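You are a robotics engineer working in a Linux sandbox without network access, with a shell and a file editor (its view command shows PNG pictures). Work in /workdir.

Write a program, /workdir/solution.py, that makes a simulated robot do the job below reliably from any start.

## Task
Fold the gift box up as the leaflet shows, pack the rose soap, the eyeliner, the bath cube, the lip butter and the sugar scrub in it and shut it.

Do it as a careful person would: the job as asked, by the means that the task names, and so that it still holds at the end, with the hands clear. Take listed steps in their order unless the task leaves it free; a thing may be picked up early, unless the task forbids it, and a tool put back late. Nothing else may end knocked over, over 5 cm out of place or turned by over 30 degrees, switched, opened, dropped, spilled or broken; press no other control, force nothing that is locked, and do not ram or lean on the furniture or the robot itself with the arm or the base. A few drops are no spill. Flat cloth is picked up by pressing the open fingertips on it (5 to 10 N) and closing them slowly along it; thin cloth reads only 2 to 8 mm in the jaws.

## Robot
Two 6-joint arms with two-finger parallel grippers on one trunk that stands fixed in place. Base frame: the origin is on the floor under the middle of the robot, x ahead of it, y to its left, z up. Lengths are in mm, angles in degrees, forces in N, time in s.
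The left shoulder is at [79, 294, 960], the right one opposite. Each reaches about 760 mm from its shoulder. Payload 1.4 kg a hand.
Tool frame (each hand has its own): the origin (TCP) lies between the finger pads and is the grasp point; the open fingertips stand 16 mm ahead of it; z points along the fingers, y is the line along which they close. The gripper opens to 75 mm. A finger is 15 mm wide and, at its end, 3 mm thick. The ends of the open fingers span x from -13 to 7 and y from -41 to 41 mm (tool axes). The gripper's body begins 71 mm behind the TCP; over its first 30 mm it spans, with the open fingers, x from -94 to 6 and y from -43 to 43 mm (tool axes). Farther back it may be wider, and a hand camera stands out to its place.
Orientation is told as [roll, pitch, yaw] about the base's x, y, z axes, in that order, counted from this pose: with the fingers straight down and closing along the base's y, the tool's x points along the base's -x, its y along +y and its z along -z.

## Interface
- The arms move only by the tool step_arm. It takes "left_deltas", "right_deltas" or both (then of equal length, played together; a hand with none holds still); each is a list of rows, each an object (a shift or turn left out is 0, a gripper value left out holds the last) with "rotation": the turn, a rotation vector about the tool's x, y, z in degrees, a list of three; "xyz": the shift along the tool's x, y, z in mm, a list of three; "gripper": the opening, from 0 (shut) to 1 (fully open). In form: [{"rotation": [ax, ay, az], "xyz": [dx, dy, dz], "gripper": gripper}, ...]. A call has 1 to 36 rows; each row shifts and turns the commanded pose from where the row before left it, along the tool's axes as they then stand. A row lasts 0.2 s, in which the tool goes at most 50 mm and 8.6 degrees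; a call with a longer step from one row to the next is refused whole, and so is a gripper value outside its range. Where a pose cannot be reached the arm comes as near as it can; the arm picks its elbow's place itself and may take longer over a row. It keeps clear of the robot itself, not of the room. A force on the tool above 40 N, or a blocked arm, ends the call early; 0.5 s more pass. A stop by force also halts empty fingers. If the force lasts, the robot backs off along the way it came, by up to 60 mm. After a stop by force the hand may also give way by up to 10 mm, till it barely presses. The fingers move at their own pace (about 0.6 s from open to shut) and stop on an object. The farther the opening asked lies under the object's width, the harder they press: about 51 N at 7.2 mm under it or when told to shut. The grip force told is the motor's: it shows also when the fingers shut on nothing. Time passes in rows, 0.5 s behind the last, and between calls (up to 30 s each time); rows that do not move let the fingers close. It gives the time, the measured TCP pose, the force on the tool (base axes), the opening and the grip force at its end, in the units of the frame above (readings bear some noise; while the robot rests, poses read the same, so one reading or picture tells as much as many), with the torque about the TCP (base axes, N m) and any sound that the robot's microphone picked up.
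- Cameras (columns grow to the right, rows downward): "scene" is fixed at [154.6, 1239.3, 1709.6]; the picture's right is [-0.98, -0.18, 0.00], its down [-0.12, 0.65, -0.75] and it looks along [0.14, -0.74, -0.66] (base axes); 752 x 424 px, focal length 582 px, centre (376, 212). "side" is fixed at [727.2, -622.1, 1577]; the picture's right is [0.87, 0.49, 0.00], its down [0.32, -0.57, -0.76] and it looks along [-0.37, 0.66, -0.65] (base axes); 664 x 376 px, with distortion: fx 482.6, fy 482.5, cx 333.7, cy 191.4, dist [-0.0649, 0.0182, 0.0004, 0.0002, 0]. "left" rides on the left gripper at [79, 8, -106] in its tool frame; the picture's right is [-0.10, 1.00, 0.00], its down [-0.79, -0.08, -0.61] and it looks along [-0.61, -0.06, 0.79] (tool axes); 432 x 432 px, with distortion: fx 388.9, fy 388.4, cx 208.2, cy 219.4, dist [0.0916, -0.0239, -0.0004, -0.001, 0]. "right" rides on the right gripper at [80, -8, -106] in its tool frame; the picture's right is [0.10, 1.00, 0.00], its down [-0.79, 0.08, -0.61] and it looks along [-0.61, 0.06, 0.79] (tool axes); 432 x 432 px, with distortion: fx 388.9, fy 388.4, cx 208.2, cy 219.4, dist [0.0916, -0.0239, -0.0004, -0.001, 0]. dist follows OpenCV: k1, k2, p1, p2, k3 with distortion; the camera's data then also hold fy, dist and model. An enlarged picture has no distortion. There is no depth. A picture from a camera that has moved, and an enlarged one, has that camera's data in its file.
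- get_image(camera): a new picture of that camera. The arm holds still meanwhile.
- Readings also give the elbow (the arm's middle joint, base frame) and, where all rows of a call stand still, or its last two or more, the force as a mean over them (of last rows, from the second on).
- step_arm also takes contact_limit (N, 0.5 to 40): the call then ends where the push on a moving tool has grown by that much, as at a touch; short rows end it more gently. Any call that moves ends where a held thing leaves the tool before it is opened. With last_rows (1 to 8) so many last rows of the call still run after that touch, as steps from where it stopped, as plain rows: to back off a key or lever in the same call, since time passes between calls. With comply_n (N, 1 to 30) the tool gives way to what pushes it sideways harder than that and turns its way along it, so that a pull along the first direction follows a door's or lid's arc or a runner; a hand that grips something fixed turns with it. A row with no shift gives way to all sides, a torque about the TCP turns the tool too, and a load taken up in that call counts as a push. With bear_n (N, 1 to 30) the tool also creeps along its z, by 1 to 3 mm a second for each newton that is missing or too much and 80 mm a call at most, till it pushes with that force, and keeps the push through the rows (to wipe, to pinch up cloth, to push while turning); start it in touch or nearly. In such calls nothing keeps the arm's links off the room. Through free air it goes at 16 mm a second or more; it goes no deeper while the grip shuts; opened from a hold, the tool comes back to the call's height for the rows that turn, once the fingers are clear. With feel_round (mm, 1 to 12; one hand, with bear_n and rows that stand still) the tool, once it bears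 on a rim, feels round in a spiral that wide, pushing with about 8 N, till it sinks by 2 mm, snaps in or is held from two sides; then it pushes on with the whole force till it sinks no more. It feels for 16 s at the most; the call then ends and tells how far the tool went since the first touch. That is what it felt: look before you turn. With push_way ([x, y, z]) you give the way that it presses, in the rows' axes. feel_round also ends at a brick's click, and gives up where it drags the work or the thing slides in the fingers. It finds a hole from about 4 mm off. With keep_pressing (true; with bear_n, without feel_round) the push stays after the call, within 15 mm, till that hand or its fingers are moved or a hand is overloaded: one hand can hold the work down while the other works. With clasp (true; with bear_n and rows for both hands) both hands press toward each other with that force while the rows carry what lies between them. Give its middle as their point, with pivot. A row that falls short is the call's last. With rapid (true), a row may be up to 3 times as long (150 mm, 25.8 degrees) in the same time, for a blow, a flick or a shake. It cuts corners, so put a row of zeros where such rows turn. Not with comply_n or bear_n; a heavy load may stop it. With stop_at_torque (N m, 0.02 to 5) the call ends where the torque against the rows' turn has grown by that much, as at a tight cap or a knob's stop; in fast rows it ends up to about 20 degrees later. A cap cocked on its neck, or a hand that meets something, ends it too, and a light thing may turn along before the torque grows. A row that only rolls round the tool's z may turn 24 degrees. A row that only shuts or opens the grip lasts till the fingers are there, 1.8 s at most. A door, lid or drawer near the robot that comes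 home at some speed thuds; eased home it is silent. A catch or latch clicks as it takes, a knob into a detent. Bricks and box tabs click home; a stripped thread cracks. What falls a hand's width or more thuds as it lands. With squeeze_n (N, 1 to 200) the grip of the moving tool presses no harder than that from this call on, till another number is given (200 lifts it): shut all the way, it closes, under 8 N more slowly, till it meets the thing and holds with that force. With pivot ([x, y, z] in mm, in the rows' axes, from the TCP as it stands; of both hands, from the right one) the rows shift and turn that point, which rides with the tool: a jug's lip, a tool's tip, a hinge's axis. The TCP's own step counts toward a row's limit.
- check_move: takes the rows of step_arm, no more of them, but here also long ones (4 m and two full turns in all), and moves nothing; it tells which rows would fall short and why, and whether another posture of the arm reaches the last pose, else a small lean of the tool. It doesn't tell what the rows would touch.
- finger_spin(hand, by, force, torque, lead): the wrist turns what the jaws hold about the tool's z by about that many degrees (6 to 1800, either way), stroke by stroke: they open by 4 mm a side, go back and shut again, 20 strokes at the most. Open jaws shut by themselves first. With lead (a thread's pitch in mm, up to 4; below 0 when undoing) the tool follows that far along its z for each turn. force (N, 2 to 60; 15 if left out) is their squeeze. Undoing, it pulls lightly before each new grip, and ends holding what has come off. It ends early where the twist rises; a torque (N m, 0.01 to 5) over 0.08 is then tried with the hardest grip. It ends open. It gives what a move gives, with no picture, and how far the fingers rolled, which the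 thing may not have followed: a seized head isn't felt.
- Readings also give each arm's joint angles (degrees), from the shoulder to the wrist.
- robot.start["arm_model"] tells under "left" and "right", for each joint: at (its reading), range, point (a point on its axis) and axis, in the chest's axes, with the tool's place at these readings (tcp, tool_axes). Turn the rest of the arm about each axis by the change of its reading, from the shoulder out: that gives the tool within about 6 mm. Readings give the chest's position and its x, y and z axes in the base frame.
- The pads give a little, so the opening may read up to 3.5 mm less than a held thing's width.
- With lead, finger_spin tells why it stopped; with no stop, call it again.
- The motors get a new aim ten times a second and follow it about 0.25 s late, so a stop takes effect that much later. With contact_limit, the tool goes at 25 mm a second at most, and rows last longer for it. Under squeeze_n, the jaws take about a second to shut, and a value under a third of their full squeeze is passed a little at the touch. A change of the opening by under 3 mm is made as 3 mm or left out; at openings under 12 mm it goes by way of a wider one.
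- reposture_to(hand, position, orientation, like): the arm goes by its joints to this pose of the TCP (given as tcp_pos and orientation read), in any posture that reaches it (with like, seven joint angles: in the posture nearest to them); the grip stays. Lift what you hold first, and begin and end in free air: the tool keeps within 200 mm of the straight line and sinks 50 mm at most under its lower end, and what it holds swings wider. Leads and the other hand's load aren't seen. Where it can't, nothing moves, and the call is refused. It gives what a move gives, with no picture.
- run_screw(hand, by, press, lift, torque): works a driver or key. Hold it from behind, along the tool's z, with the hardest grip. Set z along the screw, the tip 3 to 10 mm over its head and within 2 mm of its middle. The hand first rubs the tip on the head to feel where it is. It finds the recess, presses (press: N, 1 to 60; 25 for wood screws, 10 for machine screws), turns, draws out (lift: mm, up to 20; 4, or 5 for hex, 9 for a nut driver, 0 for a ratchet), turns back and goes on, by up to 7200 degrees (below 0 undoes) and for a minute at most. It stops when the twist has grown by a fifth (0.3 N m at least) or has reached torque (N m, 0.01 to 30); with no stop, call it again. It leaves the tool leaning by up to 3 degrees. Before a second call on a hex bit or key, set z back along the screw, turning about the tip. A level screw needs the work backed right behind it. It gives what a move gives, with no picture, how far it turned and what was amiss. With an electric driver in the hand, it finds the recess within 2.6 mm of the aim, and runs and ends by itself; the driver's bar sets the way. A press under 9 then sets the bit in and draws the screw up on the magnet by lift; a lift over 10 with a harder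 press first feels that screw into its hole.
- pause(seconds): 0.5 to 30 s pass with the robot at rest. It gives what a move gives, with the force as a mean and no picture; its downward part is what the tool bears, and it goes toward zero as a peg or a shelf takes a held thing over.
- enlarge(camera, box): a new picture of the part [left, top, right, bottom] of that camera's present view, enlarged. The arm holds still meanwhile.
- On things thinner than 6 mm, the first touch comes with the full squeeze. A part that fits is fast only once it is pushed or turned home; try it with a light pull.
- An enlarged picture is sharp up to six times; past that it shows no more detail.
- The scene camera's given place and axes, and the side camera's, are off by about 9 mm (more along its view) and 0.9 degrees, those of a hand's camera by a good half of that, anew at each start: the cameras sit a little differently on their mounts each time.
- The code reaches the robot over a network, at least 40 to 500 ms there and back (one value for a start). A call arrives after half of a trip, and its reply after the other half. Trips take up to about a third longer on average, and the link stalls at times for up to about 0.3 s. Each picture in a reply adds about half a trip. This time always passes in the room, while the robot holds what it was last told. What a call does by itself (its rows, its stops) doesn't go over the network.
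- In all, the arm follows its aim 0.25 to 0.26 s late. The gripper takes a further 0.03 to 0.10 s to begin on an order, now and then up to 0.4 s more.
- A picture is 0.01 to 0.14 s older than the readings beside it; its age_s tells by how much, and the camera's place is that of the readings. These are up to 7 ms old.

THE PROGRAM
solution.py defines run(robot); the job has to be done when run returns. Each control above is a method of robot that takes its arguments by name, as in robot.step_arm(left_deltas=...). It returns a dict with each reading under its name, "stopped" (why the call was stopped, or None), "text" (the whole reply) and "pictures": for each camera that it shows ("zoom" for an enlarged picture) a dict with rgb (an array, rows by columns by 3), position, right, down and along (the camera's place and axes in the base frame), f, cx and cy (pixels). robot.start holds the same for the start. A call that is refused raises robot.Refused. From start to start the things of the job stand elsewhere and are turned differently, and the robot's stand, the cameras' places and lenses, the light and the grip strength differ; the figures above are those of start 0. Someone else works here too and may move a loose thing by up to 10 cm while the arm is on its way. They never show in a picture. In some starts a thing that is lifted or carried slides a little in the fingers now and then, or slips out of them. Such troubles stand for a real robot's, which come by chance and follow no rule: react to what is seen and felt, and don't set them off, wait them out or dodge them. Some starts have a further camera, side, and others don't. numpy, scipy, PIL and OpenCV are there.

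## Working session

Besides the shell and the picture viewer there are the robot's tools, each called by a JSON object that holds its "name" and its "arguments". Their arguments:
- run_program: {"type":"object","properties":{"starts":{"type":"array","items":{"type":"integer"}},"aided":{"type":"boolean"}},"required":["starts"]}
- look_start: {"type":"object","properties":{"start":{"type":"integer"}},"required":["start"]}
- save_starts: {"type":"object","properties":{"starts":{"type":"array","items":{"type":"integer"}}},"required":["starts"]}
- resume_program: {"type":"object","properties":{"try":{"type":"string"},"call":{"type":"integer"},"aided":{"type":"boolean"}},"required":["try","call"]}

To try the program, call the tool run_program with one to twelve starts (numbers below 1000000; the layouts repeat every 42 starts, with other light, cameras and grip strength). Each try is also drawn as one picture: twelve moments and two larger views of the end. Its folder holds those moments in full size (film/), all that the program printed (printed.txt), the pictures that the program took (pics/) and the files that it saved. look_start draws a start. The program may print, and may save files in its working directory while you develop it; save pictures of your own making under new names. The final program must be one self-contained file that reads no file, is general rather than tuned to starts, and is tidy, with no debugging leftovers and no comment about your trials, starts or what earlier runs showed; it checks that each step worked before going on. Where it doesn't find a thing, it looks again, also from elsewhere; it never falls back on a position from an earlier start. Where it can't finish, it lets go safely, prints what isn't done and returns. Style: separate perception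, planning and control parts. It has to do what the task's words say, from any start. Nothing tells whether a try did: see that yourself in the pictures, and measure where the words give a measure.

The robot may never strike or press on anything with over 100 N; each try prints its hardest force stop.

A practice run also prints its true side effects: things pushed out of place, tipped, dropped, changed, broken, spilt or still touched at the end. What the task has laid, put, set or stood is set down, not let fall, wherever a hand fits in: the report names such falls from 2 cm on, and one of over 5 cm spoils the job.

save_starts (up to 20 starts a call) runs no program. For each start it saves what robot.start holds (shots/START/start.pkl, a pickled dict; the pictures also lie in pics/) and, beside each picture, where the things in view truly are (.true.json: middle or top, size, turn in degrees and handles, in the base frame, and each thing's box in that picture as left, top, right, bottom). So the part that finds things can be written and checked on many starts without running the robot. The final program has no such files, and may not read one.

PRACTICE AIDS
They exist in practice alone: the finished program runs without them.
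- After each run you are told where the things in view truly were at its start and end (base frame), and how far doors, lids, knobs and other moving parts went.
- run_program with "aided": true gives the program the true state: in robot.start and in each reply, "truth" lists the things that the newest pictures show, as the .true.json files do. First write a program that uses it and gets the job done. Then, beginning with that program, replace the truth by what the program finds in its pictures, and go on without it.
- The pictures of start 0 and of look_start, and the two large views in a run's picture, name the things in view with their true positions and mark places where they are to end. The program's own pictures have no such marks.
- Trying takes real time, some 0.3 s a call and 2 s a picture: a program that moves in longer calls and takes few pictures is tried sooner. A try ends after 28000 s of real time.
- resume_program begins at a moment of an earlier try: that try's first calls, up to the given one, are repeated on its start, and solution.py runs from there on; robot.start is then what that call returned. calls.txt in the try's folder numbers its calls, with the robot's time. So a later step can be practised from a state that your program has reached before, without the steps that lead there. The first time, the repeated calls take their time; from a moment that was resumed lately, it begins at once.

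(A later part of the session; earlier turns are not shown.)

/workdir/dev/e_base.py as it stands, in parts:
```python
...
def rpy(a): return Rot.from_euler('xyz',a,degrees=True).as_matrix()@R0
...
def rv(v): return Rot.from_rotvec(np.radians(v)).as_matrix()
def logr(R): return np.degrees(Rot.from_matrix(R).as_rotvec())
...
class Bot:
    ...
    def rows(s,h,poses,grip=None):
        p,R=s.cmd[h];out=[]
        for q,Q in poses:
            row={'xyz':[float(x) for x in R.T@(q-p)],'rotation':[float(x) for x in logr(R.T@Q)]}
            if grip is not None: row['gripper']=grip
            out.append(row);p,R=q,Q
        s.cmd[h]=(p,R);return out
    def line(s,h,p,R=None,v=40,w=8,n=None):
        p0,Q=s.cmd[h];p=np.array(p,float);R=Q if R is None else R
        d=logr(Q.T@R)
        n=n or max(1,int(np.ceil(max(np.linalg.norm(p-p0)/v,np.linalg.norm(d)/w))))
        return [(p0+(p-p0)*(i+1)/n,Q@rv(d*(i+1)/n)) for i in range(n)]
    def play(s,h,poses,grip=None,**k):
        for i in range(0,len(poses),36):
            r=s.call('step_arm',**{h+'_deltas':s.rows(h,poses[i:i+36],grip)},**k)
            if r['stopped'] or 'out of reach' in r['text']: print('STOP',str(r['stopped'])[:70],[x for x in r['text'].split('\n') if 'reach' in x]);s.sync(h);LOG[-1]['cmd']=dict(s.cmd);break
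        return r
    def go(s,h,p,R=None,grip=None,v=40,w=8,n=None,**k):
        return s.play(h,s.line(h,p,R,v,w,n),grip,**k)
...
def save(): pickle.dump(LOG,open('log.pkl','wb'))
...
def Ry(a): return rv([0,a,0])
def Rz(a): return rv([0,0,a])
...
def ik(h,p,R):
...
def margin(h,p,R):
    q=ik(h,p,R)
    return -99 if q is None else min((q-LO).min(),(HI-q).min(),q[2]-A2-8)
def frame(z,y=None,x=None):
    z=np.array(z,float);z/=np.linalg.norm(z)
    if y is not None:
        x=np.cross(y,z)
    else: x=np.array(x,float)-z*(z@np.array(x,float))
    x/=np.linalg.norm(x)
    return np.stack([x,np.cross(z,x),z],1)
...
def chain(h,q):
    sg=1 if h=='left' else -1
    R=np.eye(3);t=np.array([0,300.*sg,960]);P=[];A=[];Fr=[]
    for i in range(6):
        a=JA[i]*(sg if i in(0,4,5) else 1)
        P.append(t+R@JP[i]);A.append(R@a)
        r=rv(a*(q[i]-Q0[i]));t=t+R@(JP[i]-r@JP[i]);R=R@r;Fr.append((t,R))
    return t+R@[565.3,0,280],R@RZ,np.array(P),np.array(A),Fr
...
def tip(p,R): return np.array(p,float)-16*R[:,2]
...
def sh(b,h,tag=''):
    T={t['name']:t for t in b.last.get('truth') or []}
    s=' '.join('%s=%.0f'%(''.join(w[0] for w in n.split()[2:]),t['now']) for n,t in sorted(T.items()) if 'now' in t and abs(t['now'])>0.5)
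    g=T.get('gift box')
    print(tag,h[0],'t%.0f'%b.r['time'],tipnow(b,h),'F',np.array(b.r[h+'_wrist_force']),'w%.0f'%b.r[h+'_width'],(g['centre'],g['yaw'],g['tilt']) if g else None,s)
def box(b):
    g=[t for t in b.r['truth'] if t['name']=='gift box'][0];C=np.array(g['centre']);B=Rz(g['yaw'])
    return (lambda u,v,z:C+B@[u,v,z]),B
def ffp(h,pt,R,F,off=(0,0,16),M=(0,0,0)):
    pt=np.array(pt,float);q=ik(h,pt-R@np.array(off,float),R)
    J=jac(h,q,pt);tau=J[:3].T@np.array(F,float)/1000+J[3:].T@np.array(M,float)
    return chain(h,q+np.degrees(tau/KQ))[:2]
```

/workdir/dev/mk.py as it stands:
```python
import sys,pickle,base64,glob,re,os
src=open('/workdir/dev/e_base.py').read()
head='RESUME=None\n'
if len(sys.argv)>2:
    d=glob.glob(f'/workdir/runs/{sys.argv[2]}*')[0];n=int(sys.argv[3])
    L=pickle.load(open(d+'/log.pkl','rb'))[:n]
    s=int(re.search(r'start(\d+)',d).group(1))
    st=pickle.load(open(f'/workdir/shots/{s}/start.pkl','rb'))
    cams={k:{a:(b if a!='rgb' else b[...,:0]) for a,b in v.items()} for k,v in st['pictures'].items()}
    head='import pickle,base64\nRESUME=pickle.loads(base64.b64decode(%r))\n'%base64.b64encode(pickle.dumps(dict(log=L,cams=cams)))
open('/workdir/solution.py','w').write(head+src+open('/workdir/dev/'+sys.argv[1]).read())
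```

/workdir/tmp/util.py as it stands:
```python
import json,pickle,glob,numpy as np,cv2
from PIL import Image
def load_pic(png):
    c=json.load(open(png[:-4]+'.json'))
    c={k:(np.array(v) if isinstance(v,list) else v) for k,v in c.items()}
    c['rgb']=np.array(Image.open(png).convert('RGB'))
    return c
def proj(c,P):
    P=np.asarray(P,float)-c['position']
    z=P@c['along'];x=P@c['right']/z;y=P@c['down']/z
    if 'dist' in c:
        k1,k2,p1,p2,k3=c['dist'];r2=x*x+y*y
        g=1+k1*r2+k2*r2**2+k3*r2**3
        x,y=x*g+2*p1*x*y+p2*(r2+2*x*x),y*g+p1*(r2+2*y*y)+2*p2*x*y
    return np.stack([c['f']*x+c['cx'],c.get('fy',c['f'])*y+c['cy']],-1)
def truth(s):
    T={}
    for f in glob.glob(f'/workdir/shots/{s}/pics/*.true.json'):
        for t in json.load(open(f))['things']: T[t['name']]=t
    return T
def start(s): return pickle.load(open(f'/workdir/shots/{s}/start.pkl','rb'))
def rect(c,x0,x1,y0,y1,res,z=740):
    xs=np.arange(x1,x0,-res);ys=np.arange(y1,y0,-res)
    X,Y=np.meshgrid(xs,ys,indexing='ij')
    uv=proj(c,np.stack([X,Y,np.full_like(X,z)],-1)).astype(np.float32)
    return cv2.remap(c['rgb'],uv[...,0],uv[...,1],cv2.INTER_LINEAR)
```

```bash
cd /workdir
cat > tmp/tiltmap.py <<'EOF'
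RESUME=None
exec(open('dev/e_base.py').read())
def hand(n,th,be,fl):
    n=np.array([np.cos(np.radians(n)),np.sin(np.radians(n)),0]);ax=np.cross(n,[0,0,1.])
    R=frame([0,0,-1],y=n*fl)
    return rv(ax*th)@R@Ry(be)
def best(h,P,n):
    out=(-99,0,0)
    for fl in(1,-1):
        for be in (-10,0,15,30):
            m=-99
            for th in range(-15,85,5):
                R=hand(n,th,-be,fl)
                if margin(h,tip(P,R),R)<4: break
                m=th
            if m>out[0]: out=(m,be,fl)
    return out
R=hand(0,0,-30,1);print(R[:,0],R[:,2])
for n in (140,160,180,200,220,0,90,270):
    print('outward normal',n)
    for x in (500,400,300,220):
        print(x,[best('left',np.array([x,y,745.]),n)[0] for y in (700,600,500,400,300,200,100,0,-100)])
EOF
python tmp/tiltmap.py
```

```text
[ 0.   0.9 -0.5] [ 0.  -0.5 -0.9]
outward normal 140
500 [30, 50, 50, 45, 35, 25, 15, 0, -15]
400 [80, 80, 70, 60, 50, 40, 25, 15, 0]
300 [80, 80, 80, 75, 60, 50, 35, 30, 20]
220 [80, 80, 80, 80, 65, 60, 50, 40, 30]
outward normal 160
500 [5, 20, 30, 30, 25, 15, 10, 0, -10]
400 [45, 55, 50, 45, 40, 30, 25, 20, 10]
300 [80, 75, 65, 60, 55, 45, 40, 40, 30]
220 [80, 80, 80, 70, 65, 60, 55, 50, 45]
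outward normal 180
500 [-5, 10, 15, 15, 15, 15, 15, 10, -5]
400 [20, 35, 35, 35, 30, 35, 35, 35, 20]
300 [50, 55, 55, 50, 50, 50, 55, 55, 50]
220 [65, 65, 65, 65, 65, 65, 65, 65, 65]
outward normal 200
500 [-10, 0, 10, 15, 25, 30, 30, 20, 5]
400 [10, 20, 25, 30, 40, 45, 50, 55, 45]
300 [30, 40, 40, 45, 55, 60, 65, 75, 80]
220 [45, 50, 55, 60, 65, 70, 80, 80, 80]
outward normal 220
500 [-15, 0, 15, 25, 35, 45, 50, 50, 30]
400 [0, 15, 25, 40, 50, 60, 70, 80, 80]
300 [20, 30, 35, 50, 60, 75, 80, 80, 80]
220 [30, 40, 50, 60, 65, 80, 80, 80, 80]
outward normal 0
500 [-99, -99, 65, 65, 65, 65, 65, -99, -99]
400 [75, 75, 80, 65, 55, 65, 80, 75, 75]
300 [80, 80, 80, 75, 35, 75, 80, 80, 80]
220 [80, 80, 80, 80, 15, 80, 80, 80, 80]
outward normal 90
500 [-99, 80, 80, 80, 80, 80, 50, 25, 0]
400 [75, 80, 80, 80, 80, 75, 60, 40, 15]
300 [70, 80, 80, 80, 80, 75, 60, 45, 25]
220 [70, 75, 80, 80, 80, 70, 60, 40, 25]
outward normal 270
500 [0, 25, 50, 80, 80, 80, 80, 80, -99]
400 [15, 40, 60, 75, 80, 80, 80, 80, 75]
300 [25, 45, 60, 75, 80, 80, 80, 80, 70]
220 [25, 40, 60, 70, 80, 80, 80, 75, 70]
```

```bash
cd /workdir
tail -3 runs/018_start18/calls.txt; python - <<'EOF'
import pickle
L=pickle.load(open('/workdir/runs/018_start18/log.pkl','rb'));print(len(L));print(L[-1]['r']['text']);print([t['name'] for t in L[-1]['r']['truth']])
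EOF
```

```text
35 68.2 s step_arm
36 71.2 s step_arm
37 72.8 s step_arm
37
time: 72.8
left_tcp_pos: [425.6, 168.9, 844.6]
left_orientation: [-0.1, 0.0, -84.0]
left_wrist_force: [0.4, 0.3, -0.9]
left_moment: [0.02, -0.03, 0.03]
left_width: 74.9
left_grip_force: 0.0
left_joint angles: [25.3, 35.7, 0.0, 88.8, 55.6, 90.0, -58.7]
left_elbow: [217.0, 226.0, 1174.0]
right_tcp_pos: [198.0, -450.0, 1000.5]
right_orientation: [-0.2, 0.1, 0.2]
right_wrist_force: [0.7, -1.0, 1.2]
right_moment: [0.01, -0.03, -0.02]
right_width: 74.9
right_grip_force: 0.1
right_joint angles: [-39.3, -7.9, 0.0, 107.3, 80.5, 90.2, -39.5]
right_elbow: [47.9, -289.9, 1221.9]
left joints allow a turn about the tool's z of: [50.0, -180.0]
chest position: [0.1, -0.1, 960.0]
chest axes: [[1.0, 0.0, 0.0], [0.0, 1.0, 0.0], [0.0, 0.0, 1.0]]
['gift box', 'rose soap', 'gift box inside', 'eyeliner', 'bath cube', 'lip butter', 'sugar scrub', 'gift box right side', 'gift box right back ear', 'gift box right front ear', 'gift box back wall', 'gift box front wall', 'gift box wall top', 'gift box left side', 'gift box right lid wing', 'gift box inner wall']
```

View /workdir/runs/018_start18/film.png

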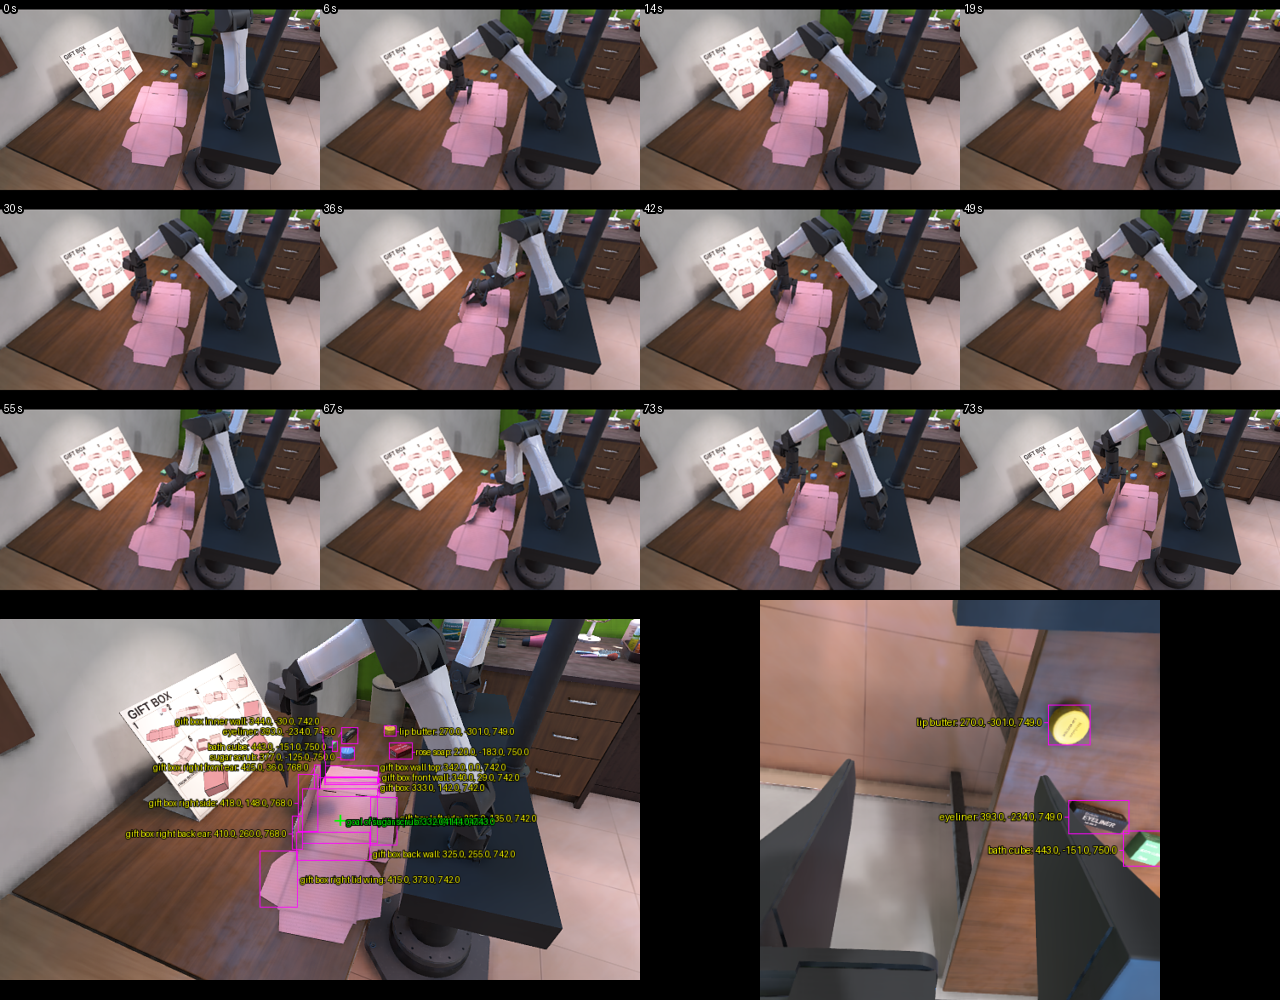

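```bash
cd /workdir && cat >> dev/e_base.py <<'EOF'
UP=np.array([0,0,1.])
def hand(n,th,be,fl):
    return rv(np.cross(n,UP)*th)@frame([0,0,-1],y=n*fl)@Ry(be)
def jmove(b,h,p,R,grip=None,z=860):
    p0,Q=b.cmd[h];P=[]
    if p0[2]<z: P+=b.line(h,[p0[0],p0[1],z]);p0=P[-1][0]
    p1=np.array([p[0],p[1],max(z,p[2])])
    qa,qb=ik(h,p0,Q),ik(h,p1,R)
    for n in range(1,200):
        L=[chain(h,qa+(qb-qa)*i/n)[:2] for i in range(n+1)]
        if all(np.linalg.norm(a[0]-c[0])<45 and np.linalg.norm(logr(a[1].T@c[1]))<8.3 for a,c in zip(L,L[1:])): break
    P+=L[1:]
    n=int(np.ceil((p1[2]-p[2])/30))
    P+=[(p1+(p-p1)*(i+1)/n,R) for i in range(n)]
    return b.play(h,P,grip)
FL={'ls':((-81.5,0),(-1,0),53),'rs':((81.5,0),(1,0),53),'rw':((76.8,237),(1,0),45),'lw':((-76.8,237),(-1,0),45),'t':((0,302.4),(0,1),45.6),'iw':((0,-139.5),(0,-1),58)}
def hinge(b,k):
    W,B=box(b);(u,v),n,L=FL[k]
    return W(u,v,0)*[1,1,0]+[0,0,743],B@[n[0],n[1],0],L
def pick(h,H,n,ths):
    return max(((min(margin(h,tip(H,hand(n,t,be,fl)),hand(n,t,be,fl)) for t in ths)-abs(be)*.2,be,fl) for be in(0,-15,-30) for fl in(1,-1)))
def pry(b,h,k,top=42,D=25,sq=30):
    H,n,L=hinge(b,k);m,be,fl=pick(h,H,n,(0,top));print(k,'pry',round(m),be,fl)
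    w=min(75,L+22);A=H-n*10
    off=np.array([7 if be<0 else 0,-fl*(w/2+1),16]);R=hand(n,-3,be,fl)
    jmove(b,h,A-R@off+[0,0,10],R,grip=w/75)
    b.go(h,A-R@off+[0,0,-3],R,n=3)
    b.go(h,*ffp(h,A,R,[0,0,-D],off),n=3);sh(b,h,'press')
    b.go(h,*b.cmd[h],grip=(L-5)/75,n=1,squeeze_n=sq);sh(b,h,'squeeze')
    w1=b.r[h+'_width'];A=A+n*(w-w1)/2;off[1]=-fl*(w1/2+1)
    b.play(h,[ffp(h,A,hand(n,x,be,fl),[0,0,-D],off) for x in np.linspace(-3,top,9)[1:]]);sh(b,h,top)
    R=hand(n,top,be,fl)
    b.go(h,*ffp(h,A,R,[0,0,0],off),n=2)
    b.go(h,b.cmd[h][0]+[0,0,8],grip=(w1+10)/75,n=2)
    b.go(h,b.cmd[h][0]+[0,0,40]);sh(b,h,'rest')
def pinch(b,h,k,top,lean=15,zc=9,deep=8):
    H,n,L=hinge(b,k);m,be,fl=pick(h,H,n,(-lean,0,top));print(k,'pinch',round(m),be,fl)
    R=hand(n,-lean,be,fl);off=np.array([7 if be<0 else 0,0,16]);C=H+n*(L-18)+[0,0,zc-3]
    jmove(b,h,C-R@off,R,grip=56/75);sh(b,h,'over')
    b.go(h,*b.cmd[h],grip=0,n=1,squeeze_n=200);sh(b,h,'closed')
    def at(t):
        R=hand(n,t,be,fl);return C*[1,1,0]+[0,0,742]+deep*(UP*np.cos(np.radians(t))-n*np.sin(np.radians(t))),R
    a0=-lean
    for a in (30,top):
        b.play(h,[ffp(h,*at(x),[0,0,-8],off) for x in np.linspace(a0,a,int(abs(a-a0)/6)+2)[1:]]);a0=a;sh(b,h,a)
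    b.play(h,[(at(x)[0]-at(x)[1]@off+[0,0,5],at(x)[1]) for x in np.linspace(top,5,int(top/6)+2)],grip=0.2)
    b.go(h,b.cmd[h][0]+[0,0,70],grip=0.4);sh(b,h,'rest')
EOF
cat > dev/e7.py <<'EOF'
def run(robot):
    b=Bot(robot);h='left'
    try:
        for k,top in (('ls',55),('rw',70)):
            pry(b,h,k);pinch(b,h,k,top)
    finally: save()
EOF
python dev/mk.py e7.py 018 37
```

```text
(no output)
```

{"name": "resume_program", "arguments": {"try": "018_start18", "call": 37, "aided": true}}

```text
start 18: the program crashed; ended at 79 s after 5 calls; force stops 0; side effects: none; picture: runs/019_start18/film.png
truly, at the start (base frame, mm): gift box middle [385.0, 137.0, 741.0], turned 7.0 degrees; rose soap middle [220.0, -183.0, 750.0], turned 49.0 degrees; gift box inside top [385.0, 138.0, 743.0], turned 7.0 degrees; eyeliner middle [393.0, -234.0, 749.0], turned 74.0 degrees; bath cube middle [443.0, -151.0, 750.0], turned 73.0 degrees; lip butter middle [270.0, -301.0, 749.0], turned -22.0 degrees; sugar scrub middle [377.0, -125.0, 750.0], turned -86.0 degrees; gift box left front ear middle [292.0, 11.0, 741.0], turned to -0.0 degrees (shut 90.0, open 0.0); gift box left side middle [278.0, 123.0, 741.0], turned to -0.0 degrees (shut 90.0, open 0.0); gift box front wall middle [399.0, 24.0, 741.0], turned to -0.0 degrees (shut 90.0, open 0.0); gift box wall top middle [403.0, -5.0, 741.0], turned to -0.0 degrees (shut 90.0, open 0.0); gift box inner wall middle [407.0, -35.0, 741.0], turned to -0.0 degrees (shut 90.0, open 0.0); gift box left back ear middle [264.0, 235.0, 741.0], turned to 0.0 degrees (shut 90.0, open 0.0); gift box right front ear middle [506.0, 39.0, 741.0], turned to -0.0 degrees (shut 90.0, open 0.0); gift box back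 wall middle [371.0, 249.0, 741.0], turned to -0.0 degrees (shut 90.0, open 0.0); gift box right side middle [492.0, 150.0, 741.0], turned to -0.0 degrees (shut 90.0, open 0.0)
truly, at the end (base frame, mm): gift box middle [333.0, 142.0, 742.0], turned 4.0 degrees; rose soap middle [220.0, -183.0, 750.0], turned 49.0 degrees; gift box inside top [332.0, 144.0, 743.0], turned 4.0 degrees; eyeliner middle [393.0, -234.0, 749.0], turned 74.0 degrees; bath cube middle [443.0, -151.0, 750.0], turned 73.0 degrees; lip butter middle [270.0, -301.0, 749.0], turned -22.0 degrees; sugar scrub middle [377.0, -125.0, 750.0], turned -86.0 degrees; gift box left side middle [225.0, 135.0, 742.0], turned to 1.2 degrees (shut 90.0, open 0.0); gift box left front ear middle [233.0, 23.0, 742.0], turned to 0.5 degrees (shut 90.0, open 0.0); gift box left back ear middle [217.0, 247.0, 743.0], turned to 1.0 degrees (shut 90.0, open 0.0); gift box front wall middle [340.0, 29.0, 742.0], turned to 0.2 degrees (shut 90.0, open 0.0); gift box back wall middle [325.0, 255.0, 742.0], turned to -0.0 degrees (shut 90.0, open 0.0); gift box wall top middle [342.0, 0.0, 742.0], turned to 0.2 degrees (shut 90.0, open 0.0); gift box right side middle [418.0, 148.0, 768.0], turned to 82.2 degrees (shut 90.0, open 0.0); gift box inner wall middle [344.0, -30.0, 742.0], turned to 0.1 degrees (shut 90.0, open 0.0); gift box right front ear middle [425.0, 36.0, 768.0], turned to -0.1 degrees (shut 90.0, open 0.0)
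truly, parts that move: gift box left front ear turns from 90 (shut) to 0 (open) degrees: -0 at the start, -0 to 0.5 on the way, 0.5 at the end; gift box left side turns from 90 (shut) to 0 (open) degrees: -0 at the start, -0 to 1.6 on the way, 1.2 at the end; gift box front wall turns from 90 (shut) to 0 (open) degrees: -0 at the start, -0 to 0.3 on the way, 0.2 at the end; gift box wall top turns from 90 (shut) to 0 (open) degrees: -0 at the start, -0 to 0.2 on the way, 0.2 at the end; gift box inner wall turns from 90 (shut) to 0 (open) degrees: -0 at the start, -0 to 0.1 on the way, 0.1 at the end; gift box left back ear turns from 90 (shut) to 0 (open) degrees: 0 at the start, 0 to 1.1 on the way, 1 at the end; gift box right front ear turns from 90 (shut) to 0 (open) degrees: -0 at the start, -8.2 to -0 on the way, -0.1 at the end; gift box back wall turns from 90 (shut) to 0 (open) degrees: -0 at the start, -0 to 1 on the way, -0 at the end
ls pry 25 -15 -1
STOP None ["left hand out of reach, approached as far as the arm can: row 8 (row 8: the arm would meet the robot's body; short by 13.0 mm and 0.0 degrees)"]
STOP None ["left hand out of reach, approached as far as the arm can: row 1 (row 1: the arm would meet the robot's body; short by 25.0 mm and 0.0 degrees)"]
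STOP None ["left hand out of reach, approached as far as the arm can: row 1 (row 1: the arm would meet the robot's body; short by 26.0 mm and 3.0 degrees)"]
press l t77 [224.2 126.4 812.9] F [-1.  -0.7  1.2] w75 ([333.0, 142.0, 742.0], 4.0, 0) lbe=1 ls=1 rs=82
squeeze l t78 [223.  126.9 812.3] F [-0.4 -0.2  1.3] w48 ([333.0, 142.0, 742.0], 4.0, 0) lbe=1 ls=1 rs=82
Traceback (most recent call last):
  File "solution.py", line 185, in run
    pry(b,h,k);pinch(b,h,k,top)
    ~~~^^^^^^^
  File "solution.py", line 164, in pry
    b.play(h,[ffp(h,A,hand(n,x,be,fl),[0,0,-D],off) for x in np.linspace(-3,top,9)[1:]]);sh(b,h,top)
    ~~~~~~^^^^^^^^^^^^^^^^^^^^^^^^^^^^^^^^^^^^^^^^^^^^^^^^^^^^^^^^^^^^^^^^^^^^^^^^^^^^^^
  File "solution.py", line 41, in play
    r=s.call('step_arm',**{h+'_deltas':s.rows(h,poses[i:i+36],grip)},**k)
  File "solution.py", line 24, in call
    r=getattr(s.robot,name)(**k); s.r.update(r); s.last=r
Refused: row 1 steps farther than a row can; nothing moved
```

```bash
cd /workdir && cat > dev/e8.py <<'EOF'
import re
def run(robot):
    b=Bot(robot);out=[]
    b.go('right',[150,-560,1000],rpy([0,0,-45]))
    h='left'
    def chk(poses):
        c=b.cmd[h];rows=b.rows(h,poses);b.cmd[h]=c
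        return robot.check_move(left_deltas=rows)
    first=True
    for w in (0,1):
        b.go(h,[380,250,950],rpy([0,0,0]),grip=w,n=5)
        for yaw,pit in ((0,0),(-90,0),(60,0),(-90,-30),(-90,30),(0,-30)):
            R=Ry(pit)@rpy([0,0,yaw])
            for y in (0,140,300,450):
                for z in (757,810,870):
                    if w==0 and y!=140: continue
                    x0=400 if pit<0 else 340
                    r=chk([(np.array([x0,y,z+0.]),R),(np.array([60,y,z+0.]),R)])
                    if first: print({k:v for k,v in r.items() if k!='truth'});first=False
                    out.append((w,yaw,pit,y,z,r['text']))
    pickle.dump(out,open('probe.pkl','wb'))
EOF
python dev/mk.py e8.py
```

```text
(no output)
```

{"name": "run_program", "arguments": {"starts": [9]}}

```text
start 9: the program ran to its end; ended at 11 s after 93 calls; force stops 0; side effects: none; picture: runs/020_start9/film.png
truly, at the start (base frame, mm): gift box middle [464.0, 82.0, 741.0], turned 0.0 degrees; rose soap middle [637.0, -216.0, 750.0], turned -101.0 degrees; gift box inside top [464.0, 84.0, 743.0], turned 0.0 degrees; eyeliner middle [442.0, -173.0, 749.0], turned -11.0 degrees; bath cube middle [556.0, -219.0, 750.0], turned 115.0 degrees; lip butter middle [333.0, -242.0, 749.0], turned 39.0 degrees; sugar scrub middle [480.0, -273.0, 750.0], turned 32.0 degrees; gift box left side middle [355.0, 82.0, 741.0], turned to -0.0 degrees (shut 90.0, open 0.0); gift box left front ear middle [355.0, -30.0, 741.0], turned to -0.0 degrees (shut 90.0, open 0.0); gift box left back ear middle [356.0, 195.0, 741.0], turned to 0.0 degrees (shut 90.0, open 0.0); gift box front wall middle [463.0, -31.0, 741.0], turned to -0.0 degrees (shut 90.0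, open 0.0); gift box wall top middle [463.0, -61.0, 741.0], turned to -0.0 degrees (shut 90.0, open 0.0); gift box inner wall middle [463.0, -91.0, 741.0], turned to -0.0 degrees (shut 90.0, open 0.0); gift box back wall middle [464.0, 195.0, 741.0], turned to -0.0 degrees (shut 90.0, open 0.0); gift box left lid wing middle [367.0, 307.0, 741.0], turned to 0.0 degrees (shut 90.0, open 0.0); gift box right side middle [572.0, 82.0, 741.0], turned to -0.0 degrees (shut 90.0, open 0.0)
truly, at the end (base frame, mm): gift box middle [464.0, 82.0, 741.0], turned 0.0 degrees; rose soap middle [637.0, -216.0, 750.0], turned -101.0 degrees; gift box inside top [464.0, 84.0, 743.0], turned 0.0 degrees; eyeliner middle [442.0, -173.0, 749.0], turned -11.0 degrees; bath cube middle [556.0, -219.0, 750.0], turned 115.0 degrees; lip butter middle [333.0, -242.0, 749.0], turned 39.0 degrees; sugar scrub middle [480.0, -273.0, 750.0], turned 32.0 degrees; gift box left back ear middle [356.0, 195.0, 741.0], turned to 0.0 degrees (shut 90.0, open 0.0); gift box left lid wing middle [367.0, 307.0, 741.0], turned to 0.0 degrees (shut 90.0, open 0.0); gift box back wall middle [464.0, 195.0, 741.0], turned to -0.0 degrees (shut 90.0, open 0.0); gift box lid middle [464.0, 303.0, 741.0], turned to 0.0 degrees (shut 90.0, open 0.0); gift box left side middle [355.0, 82.0, 741.0], turned to -0.0 degrees (shut 90.0, open 0.0); gift box lid flap middle [465.0, 407.0, 741.0], turned to 0.0 degrees (shut 90.0, open 0.0); gift box right lid wing middle [562.0, 306.0, 741.0], turned to 0.0 degrees (shut 90.0, open 0.0); gift box right back ear middle [572.0, 194.0, 741.0], turned to 0.0 degrees (shut 90.0, open 0.0); gift box right side middle [572.0, 82.0, 741.0], turned to -0.0 degrees (shut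 90.0, open 0.0)
truly, parts that move: gift box left side turns from 90 (shut) to 0 (open) degrees: -0 at the start, -0 to -0 on the way, -0 at the end; gift box left front ear turns from 90 (shut) to 0 (open) degrees: -0 at the start, -0 to -0 on the way, -0 at the end; gift box left back ear turns from 90 (shut) to 0 (open) degrees: 0 at the start, 0 to 0 on the way, 0 at the end; gift box front wall turns from 90 (shut) to 0 (open) degrees: -0 at the start, -0 to -0 on the way, -0 at the end; gift box wall top turns from 90 (shut) to 0 (open) degrees: -0 at the start, -0 to -0 on the way, -0 at the end; gift box inner wall turns from 90 (shut) to 0 (open) degrees: -0 at the start, -0 to -0 on the way, -0 at the end; gift box back wall turns from 90 (shut) to 0 (open) degrees: -0 at the start, -0 to -0 on the way, -0 at the end; gift box left lid wing turns from 90 (shut) to 0 (open) degrees: 0 at the start, 0 to 0 on the way, 0 at the end
{'stopped': None, 'text': "left hand would fall short: row 2 (row 2: the arm would meet the robot's body; short by 112.0 mm and 0.0 degrees; no clear posture reaches the last pose from here)", 'left hand would fall short': "row 2 (row 2: the arm would meet the robot's body; short by 112.0 mm and 0.0 degrees; no clear posture reaches the last pose from here)", 'pictures': {}}
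```

```bash
cd /workdir && python - <<'EOF'
import pickle,re,collections
O=pickle.load(open('runs/020_start9/probe.pkl','rb'))
D=collections.OrderedDict()
for w,yaw,pit,y,z,t in O:
    m=re.search(r'row 2: (.*?); short by ([\d.]+) mm and ([\d.]+)',t)
    s='ok' if not m else '%d%s%s'%(60+float(m.group(2)),'B' if 'body' in m.group(1) else 'S' if 'itself' in m.group(1) else 'j','!' if 'row 1' in t else '')
    D.setdefault((w,yaw,pit),[]).append('%d/%d:%s'%(y,z,s))
for k,v in D.items(): print(k,' '.join(v))
print(set(re.sub(r'[\d.]+','N',t) for *_,t in O))
EOF
python - <<'EOF'
import sys;sys.path.insert(0,'/workdir/tmp')
from util import *
# plate corners drawn on pictures
ims=[]
for s,cam in ((18,'scene'),(18,'side'),(0,'scene'),(2,'scene')):
    c=start(s)['pictures'][cam];c={k:(np.array(v) if isinstance(v,list) else v) for k,v in c.items()}
    im=cv2.resize(c['rgb'],None,fx=1.3,fy=1.3).copy()
    for z,col in((893,(255,0,0)),(850,(0,255,0))):
        P=np.array([[130,-450,z],[130,450,z],[-100,450,z],[-100,-450,z]],float)
        cv2.polylines(im,[(proj(c,P)*1.3).astype(np.int32)],True,col,1)
    ims.append(cv2.resize(im,(977,551)))
Image.fromarray(np.vstack([np.hstack(ims[:2]),np.hstack(ims[2:])])).save('/workdir/tmp/m.png')
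EOF
```

```text
(0, 0, 0) 140/757:172B 140/810:171B 140/870:171B
(0, -90, 0) 140/757:209B 140/810:187B 140/870:168B
(0, 60, 0) 140/757:201B 140/810:185B 140/870:169B
(0, -90, -30) 140/757:255B 140/810:243B 140/870:159B
(0, -90, 30) 140/757:167B 140/810:175B 140/870:174B
(0, 0, -30) 140/757:314B 140/810:299B 140/870:166B
(1, 0, 0) 0/757:171B 0/810:172B 0/870:172B 140/757:172B 140/810:171B 140/870:171B 300/757:206B 300/810:224B 300/870:223B 450/757:171B 450/810:172B 450/870:172B
(1, -90, 0) 0/757:228B 0/810:225B 0/870:206B 140/757:228B 140/810:225B 140/870:206B 300/757:228B 300/810:225B 300/870:206B 450/757:257j 450/810:257j 450/870:257j
(1, 60, 0) 0/757:220B 0/810:219B 0/870:203B 140/757:220B 140/810:219B 140/870:202B 300/757:220B 300/810:219B 300/870:202B 450/757:159B 450/810:135B 450/870:135B
(1, -90, -30) 0/757:255B 0/810:255B 0/870:210B 140/757:255B 140/810:255B 140/870:210B 300/757:274j 300/810:255B 300/870:210B 450/757:314j 450/810:314j 450/870:314j
(1, -90, 30) 0/757:199B 0/810:ok 0/870:ok 140/757:199B 140/810:209B 140/870:141B 300/757:199B 300/810:207B 300/870:153B 450/757:199B 450/810:202B 450/870:148j
(1, 0, -30) 0/757:315B 0/810:300B 0/870:165B 140/757:314B 140/810:299B 140/870:166B 300/757:314B 300/810:299B 300/870:271B 450/757:210B 450/810:199B 450/870:165B
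{'left hand would fall short: row N, N (row N: joint N at its end (N is at the shoulder); short by N mm and N degrees; no clear posture reaches the last pose from here)', "left hand would fall short: row N (row N: the arm would meet the robot's body; short by N mm and N degrees; no clear posture reaches the last pose from here; it does with the tool turned by [-N, -N, N] degrees about the base axes)", "left hand would fall short: row N (row N: the arm would meet the robot's body; short by N mm and N degrees; no clear posture reaches the last pose from here; it does with the tool turned by [-N, N, -N] degrees about the base axes)", "left hand would fall short: row N (row N: the arm would meet the robot's body; short by N mm and N degrees; no clear posture reaches the last pose from here)", 'left hand would fall short: row N (row N: joint N at its end (N is at the shoulder); short by N mm and N degrees; no clear posture reaches the last pose from here)', "left hand would fall short: row N (row N: the arm would meet the robot's body; short by N mm and N degrees; no clear posture reaches the last pose from here; it does with the tool turned by [-N, N, N] degrees about the base axes)", "left hand would fall short: row N (row N: the arm would meet the robot's body; short by N mm and N degrees; no clear posture reaches the last pose from here; it does with the tool turned by [N, -N, N] degrees about the base axes)", "left hand would fall short: row N (row N: the arm would meet the robot's body; short by N mm and N degrees; no clear posture reaches the last pose from here; it does with the tool turned by [N, N, N] degrees about the base axes)"}
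```

View /workdir/tmp/m.png

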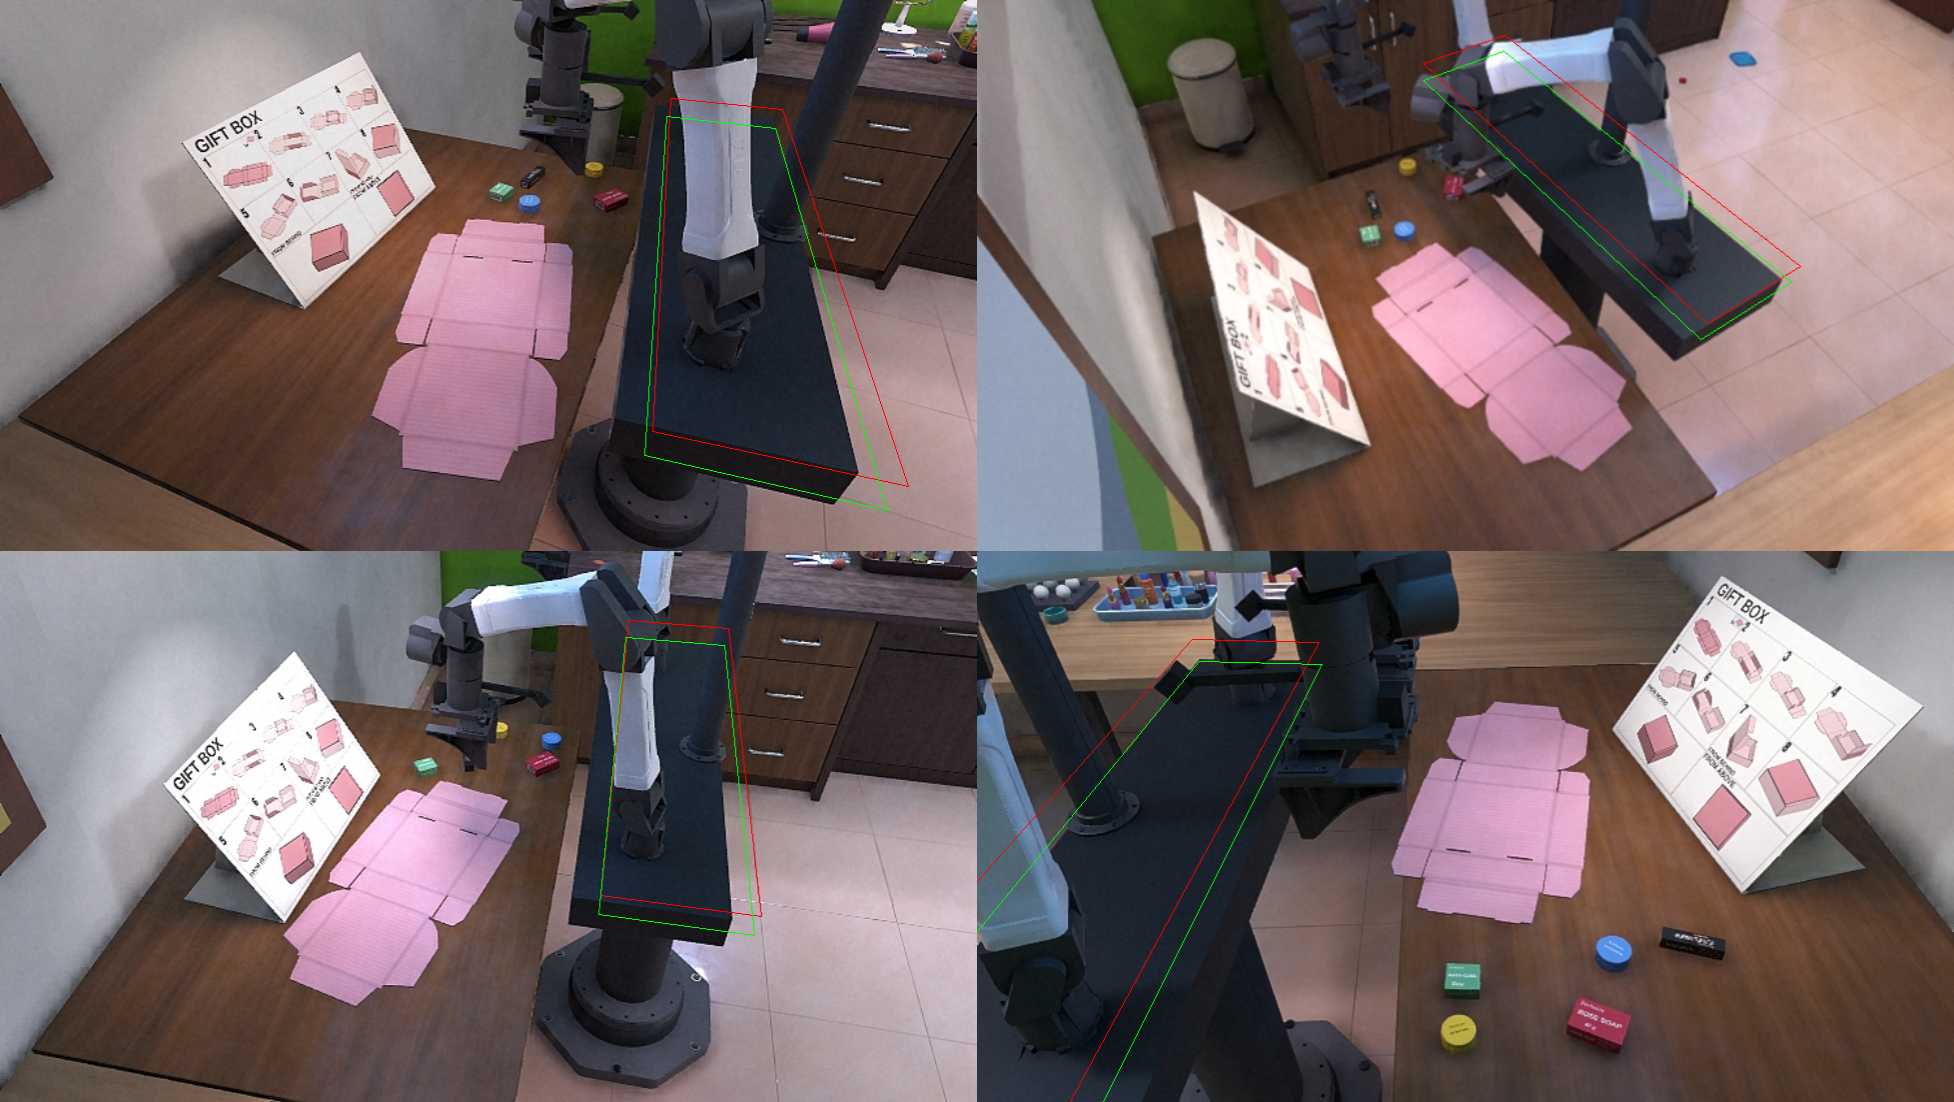

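```bash
cd /workdir
cat >> dev/e_base.py <<'EOF'
def drag(b,h,uv,to,yaw,D=10):
    W,B=box(b);P=W(*uv,0)*[1,1,0]+[0,0,743];y0=logr(B)[2]
    R=rpy([0,0,-20 if h=='left' else 20]);jmove(b,h,tip(P+[0,0,10],R),R,grip=1)
    b.go(h,tip(P-[0,0,3],R),n=3)
    b.go(h,*ffp(h,P,R,[0,0,-D]),n=2)
    Q=np.array([*to,743.])+Rz(yaw)@[*uv,0];d=Q-P;F=d/np.linalg.norm(d)*.45*D+[0,0,-D]
    n=int(max(np.linalg.norm(d)/15,abs(yaw-y0)/4))+2
    b.go(h,*ffp(h,P,R,F),n=1)
    b.play(h,[ffp(h,P+d*t,Rz((yaw-y0)*t)@R,F) for t in np.linspace(0,1,n)]);R=Rz(yaw-y0)@R
    b.go(h,*ffp(h,Q,R,[0,0,-D]),n=1)
    b.go(h,tip(Q+[0,0,5],R),R,n=2);b.go(h,tip(Q+[0,0,60],R));sh(b,h,'dragged')
EOF
cat > dev/e7.py <<'EOF'
def run(robot):
    b=Bot(robot);h='left'
    try:
        drag(b,h,(-10,20),(385,140),4)
        for k,top in (('ls',52),('rw',70)):
            pry(b,h,k);pinch(b,h,k,top)
    finally: save()
EOF
python dev/mk.py e7.py 018 37
```

```text
(no output)
```

{"name": "resume_program", "arguments": {"try": "018_start18", "call": 37, "aided": true}}

```text
start 18: the program crashed; ended at 131 s after 33 calls; force stops 0; side effects: none; picture: runs/021_start18/film.png
truly, at the start (base frame, mm): gift box middle [385.0, 137.0, 741.0], turned 7.0 degrees; rose soap middle [220.0, -183.0, 750.0], turned 49.0 degrees; gift box inside top [385.0, 138.0, 743.0], turned 7.0 degrees; eyeliner middle [393.0, -234.0, 749.0], turned 74.0 degrees; bath cube middle [443.0, -151.0, 750.0], turned 73.0 degrees; lip butter middle [270.0, -301.0, 749.0], turned -22.0 degrees; sugar scrub middle [377.0, -125.0, 750.0], turned -86.0 degrees; gift box left front ear middle [292.0, 11.0, 741.0], turned to -0.0 degrees (shut 90.0, open 0.0); gift box left side middle [278.0, 123.0, 741.0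], turned to -0.0 degrees (shut 90.0, open 0.0); gift box front wall middle [399.0, 24.0, 741.0], turned to -0.0 degrees (shut 90.0, open 0.0); gift box wall top middle [403.0, -5.0, 741.0], turned to -0.0 degrees (shut 90.0, open 0.0); gift box inner wall middle [407.0, -35.0, 741.0], turned to -0.0 degrees (shut 90.0, open 0.0); gift box left back ear middle [264.0, 235.0, 741.0], turned to 0.0 degrees (shut 90.0, open 0.0); gift box right front ear middle [506.0, 39.0, 741.0], turned to -0.0 degrees (shut 90.0, open 0.0); gift box back wall middle [371.0, 249.0, 741.0], turned to -0.0 degrees (shut 90.0, open 0.0); gift box right side middle [492.0, 150.0, 741.0], turned to -0.0 degrees (shut 90.0, open 0.0)
truly, at the end (base frame, mm): gift box middle [364.0, 146.0, 742.0], turned 5.0 degrees; rose soap middle [220.0, -183.0, 750.0], turned 49.0 degrees; gift box inside top [364.0, 148.0, 743.0], turned 5.0 degrees; eyeliner middle [393.0, -234.0, 749.0], turned 74.0 degrees; bath cube middle [443.0, -151.0, 750.0], turned 73.0 degrees; lip butter middle [270.0, -301.0, 749.0], turned -22.0 degrees; sugar scrub middle [377.0, -125.0, 750.0], turned -86.0 degrees; gift box right lid wing middle [443.0, 378.0, 746.0], turned to 12.8 degrees (shut 90.0, open 0.0); gift box lid middle [347.0, 367.0, 741.0], turned to 0.0 degrees (shut 90.0, open 0.0); gift box right back ear middle [446.0, 266.0, 766.0], turned to -0.1 degrees (shut 90.0, open 0.0); gift box lid flap middle [338.0, 470.0, 742.0], turned to 0.1 degrees (shut 90.0, open 0.0); gift box back wall middle [355.0, 259.0, 742.0], turned to -0.0 degrees (shut 90.0, open 0.0); gift box left lid wing middle [249.0, 363.0, 742.0], turned to 0.2 degrees (shut 90.0, open 0.0); gift box right side middle [455.0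, 154.0, 766.0], turned to 67.9 degrees (shut 90.0, open 0.0); gift box left back ear middle [248.0, 250.0, 742.0], turned to 1.0 degrees (shut 90.0, open 0.0); gift box left side middle [256.0, 138.0, 742.0], turned to -0.0 degrees (shut 90.0, open 0.0)
truly, parts that move: gift box left front ear turns from 90 (shut) to 0 (open) degrees: -0 at the start, -0 to 0.5 on the way, 0.5 at the end; gift box left side turns from 90 (shut) to 0 (open) degrees: -0 at the start, -0 to 1.2 on the way, -0 at the end; gift box front wall turns from 90 (shut) to 0 (open) degrees: -0 at the start, -0 to 0.2 on the way, 0.2 at the end; gift box wall top turns from 90 (shut) to 0 (open) degrees: -0 at the start, -0 to 0.2 on the way, 0.2 at the end; gift box inner wall turns from 90 (shut) to 0 (open) degrees: -0 at the start, -0 to 0.1 on the way, 0.1 at the end; gift box left back ear turns from 90 (shut) to 0 (open) degrees: 0 at the start, 0 to 1 on the way, 1 at the end; gift box right front ear turns from 90 (shut) to 0 (open) degrees: -0 at the start, -0.1 to -0 on the way, -0.1 at the end; gift box back wall turns from 90 (shut) to 0 (open) degrees: -0 at the start, -0.2 to 0.1 on the way, -0 at the end
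=1 rs=82
rest l t97 [269.1 131.8 809.3] F [-0.6  0.5 -1.9] w59 ([366.0, 145.0, 742.0], 4.0, 0) lbe=1 rs=82
ls pinch 9 -30 -1
over l t100 [248.7 128.8 751.3] F [-0.1  1.   1.7] w56 ([366.0, 145.0, 742.0], 4.0, 0) lbe=1 rs=82
closed l t101 [248.5 128.8 750.6] F [-1.7  1.  -0.7] w0 ([366.0, 145.0, 742.0], 4.0, 0) lbe=1 rs=82
30 l t104 [261.7 138.9 744.8] F [-2.8  0.3  3.1] w0 ([366.0, 145.0, 741.0], 4.0, 0) lbe=1 rs=82
52 l t105 [260.2 136.5 745.8] F [1.  1.9 9.2] w0 ([366.0, 145.0, 741.0], 4.0, 0) lbe=1 rs=68
rest l t109 [251.6 130.1 827.3] F [ 1.4  0.  -1.9] w30 ([366.0, 145.0, 742.0], 4.0, 0) lbe=1 rs=68
rw pry 28 0 -1
press l t117 [449.  389.6 737.4] F [ 1.7  0.  23. ] w67 ([366.0, 145.0, 742.0], 4.0, 0) lbe=1 rs=68
squeeze l t119 [443.2 389.1 737.5] F [ 0.8  0.5 24. ] w44 ([365.0, 145.0, 742.0], 4.0, 0) lbe=1 rlw=1 rs=68
42 l t121 [433.6 391.7 745. ] F [ 4.3 -3.4 10.6] w39 ([365.0, 146.0, 742.0], 4.0, 0) lbe=1 rlw=13 rs=68
rest l t124 [443.7 386.7 807. ] F [ 0.7  0.3 -1.9] w54 ([364.0, 146.0, 742.0], 5.0, 0) lbe=1 rlw=13 rs=68
rw pinch -11 -30 1
STOP None ['left hand out of reach, approached as far as the arm can: row 24 (row 24: joint 4 at its end (1 is at the shoulder); short by 3.0 mm and 4.0 degrees)']
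over l t130 [446.1 387.9 844.3] F [-0.2  0.8  0.9] w57 ([364.0, 146.0, 742.0], 5.0, 0) lbe=1 rlw=13 rs=68
closed l t130 [445.4 387.4 843.3] F [ 2.4  1.2 -0.3] w0 ([364.0, 146.0, 742.0], 5.0, 0) lbe=1 rlw=13 rs=68
Traceback (most recent call last):
  File "solution.py", line 197, in run
    pry(b,h,k);pinch(b,h,k,top)
               ~~~~~^^^^^^^^^^^
  File "solution.py", line 178, in pinch
    b.play(h,[ffp(h,*at(x),[0,0,-8],off) for x in np.linspace(a0,a,int(abs(a-a0)/6)+2)[1:]]);a0=a;sh(b,h,a)
    ~~~~~~^^^^^^^^^^^^^^^^^^^^^^^^^^^^^^^^^^^^^^^^^^^^^^^^^^^^^^^^^^^^^^^^^^^^^^^^^^^^^^^^^^
  File "solution.py", line 41, in play
    r=s.call('step_arm',**{h+'_deltas':s.rows(h,poses[i:i+36],grip)},**k)
  File "solution.py", line 24, in call
    r=getattr(s.robot,name)(**k); s.r.update(r); s.last=r
Refused: row 1 steps farther than a row can; nothing moved
```

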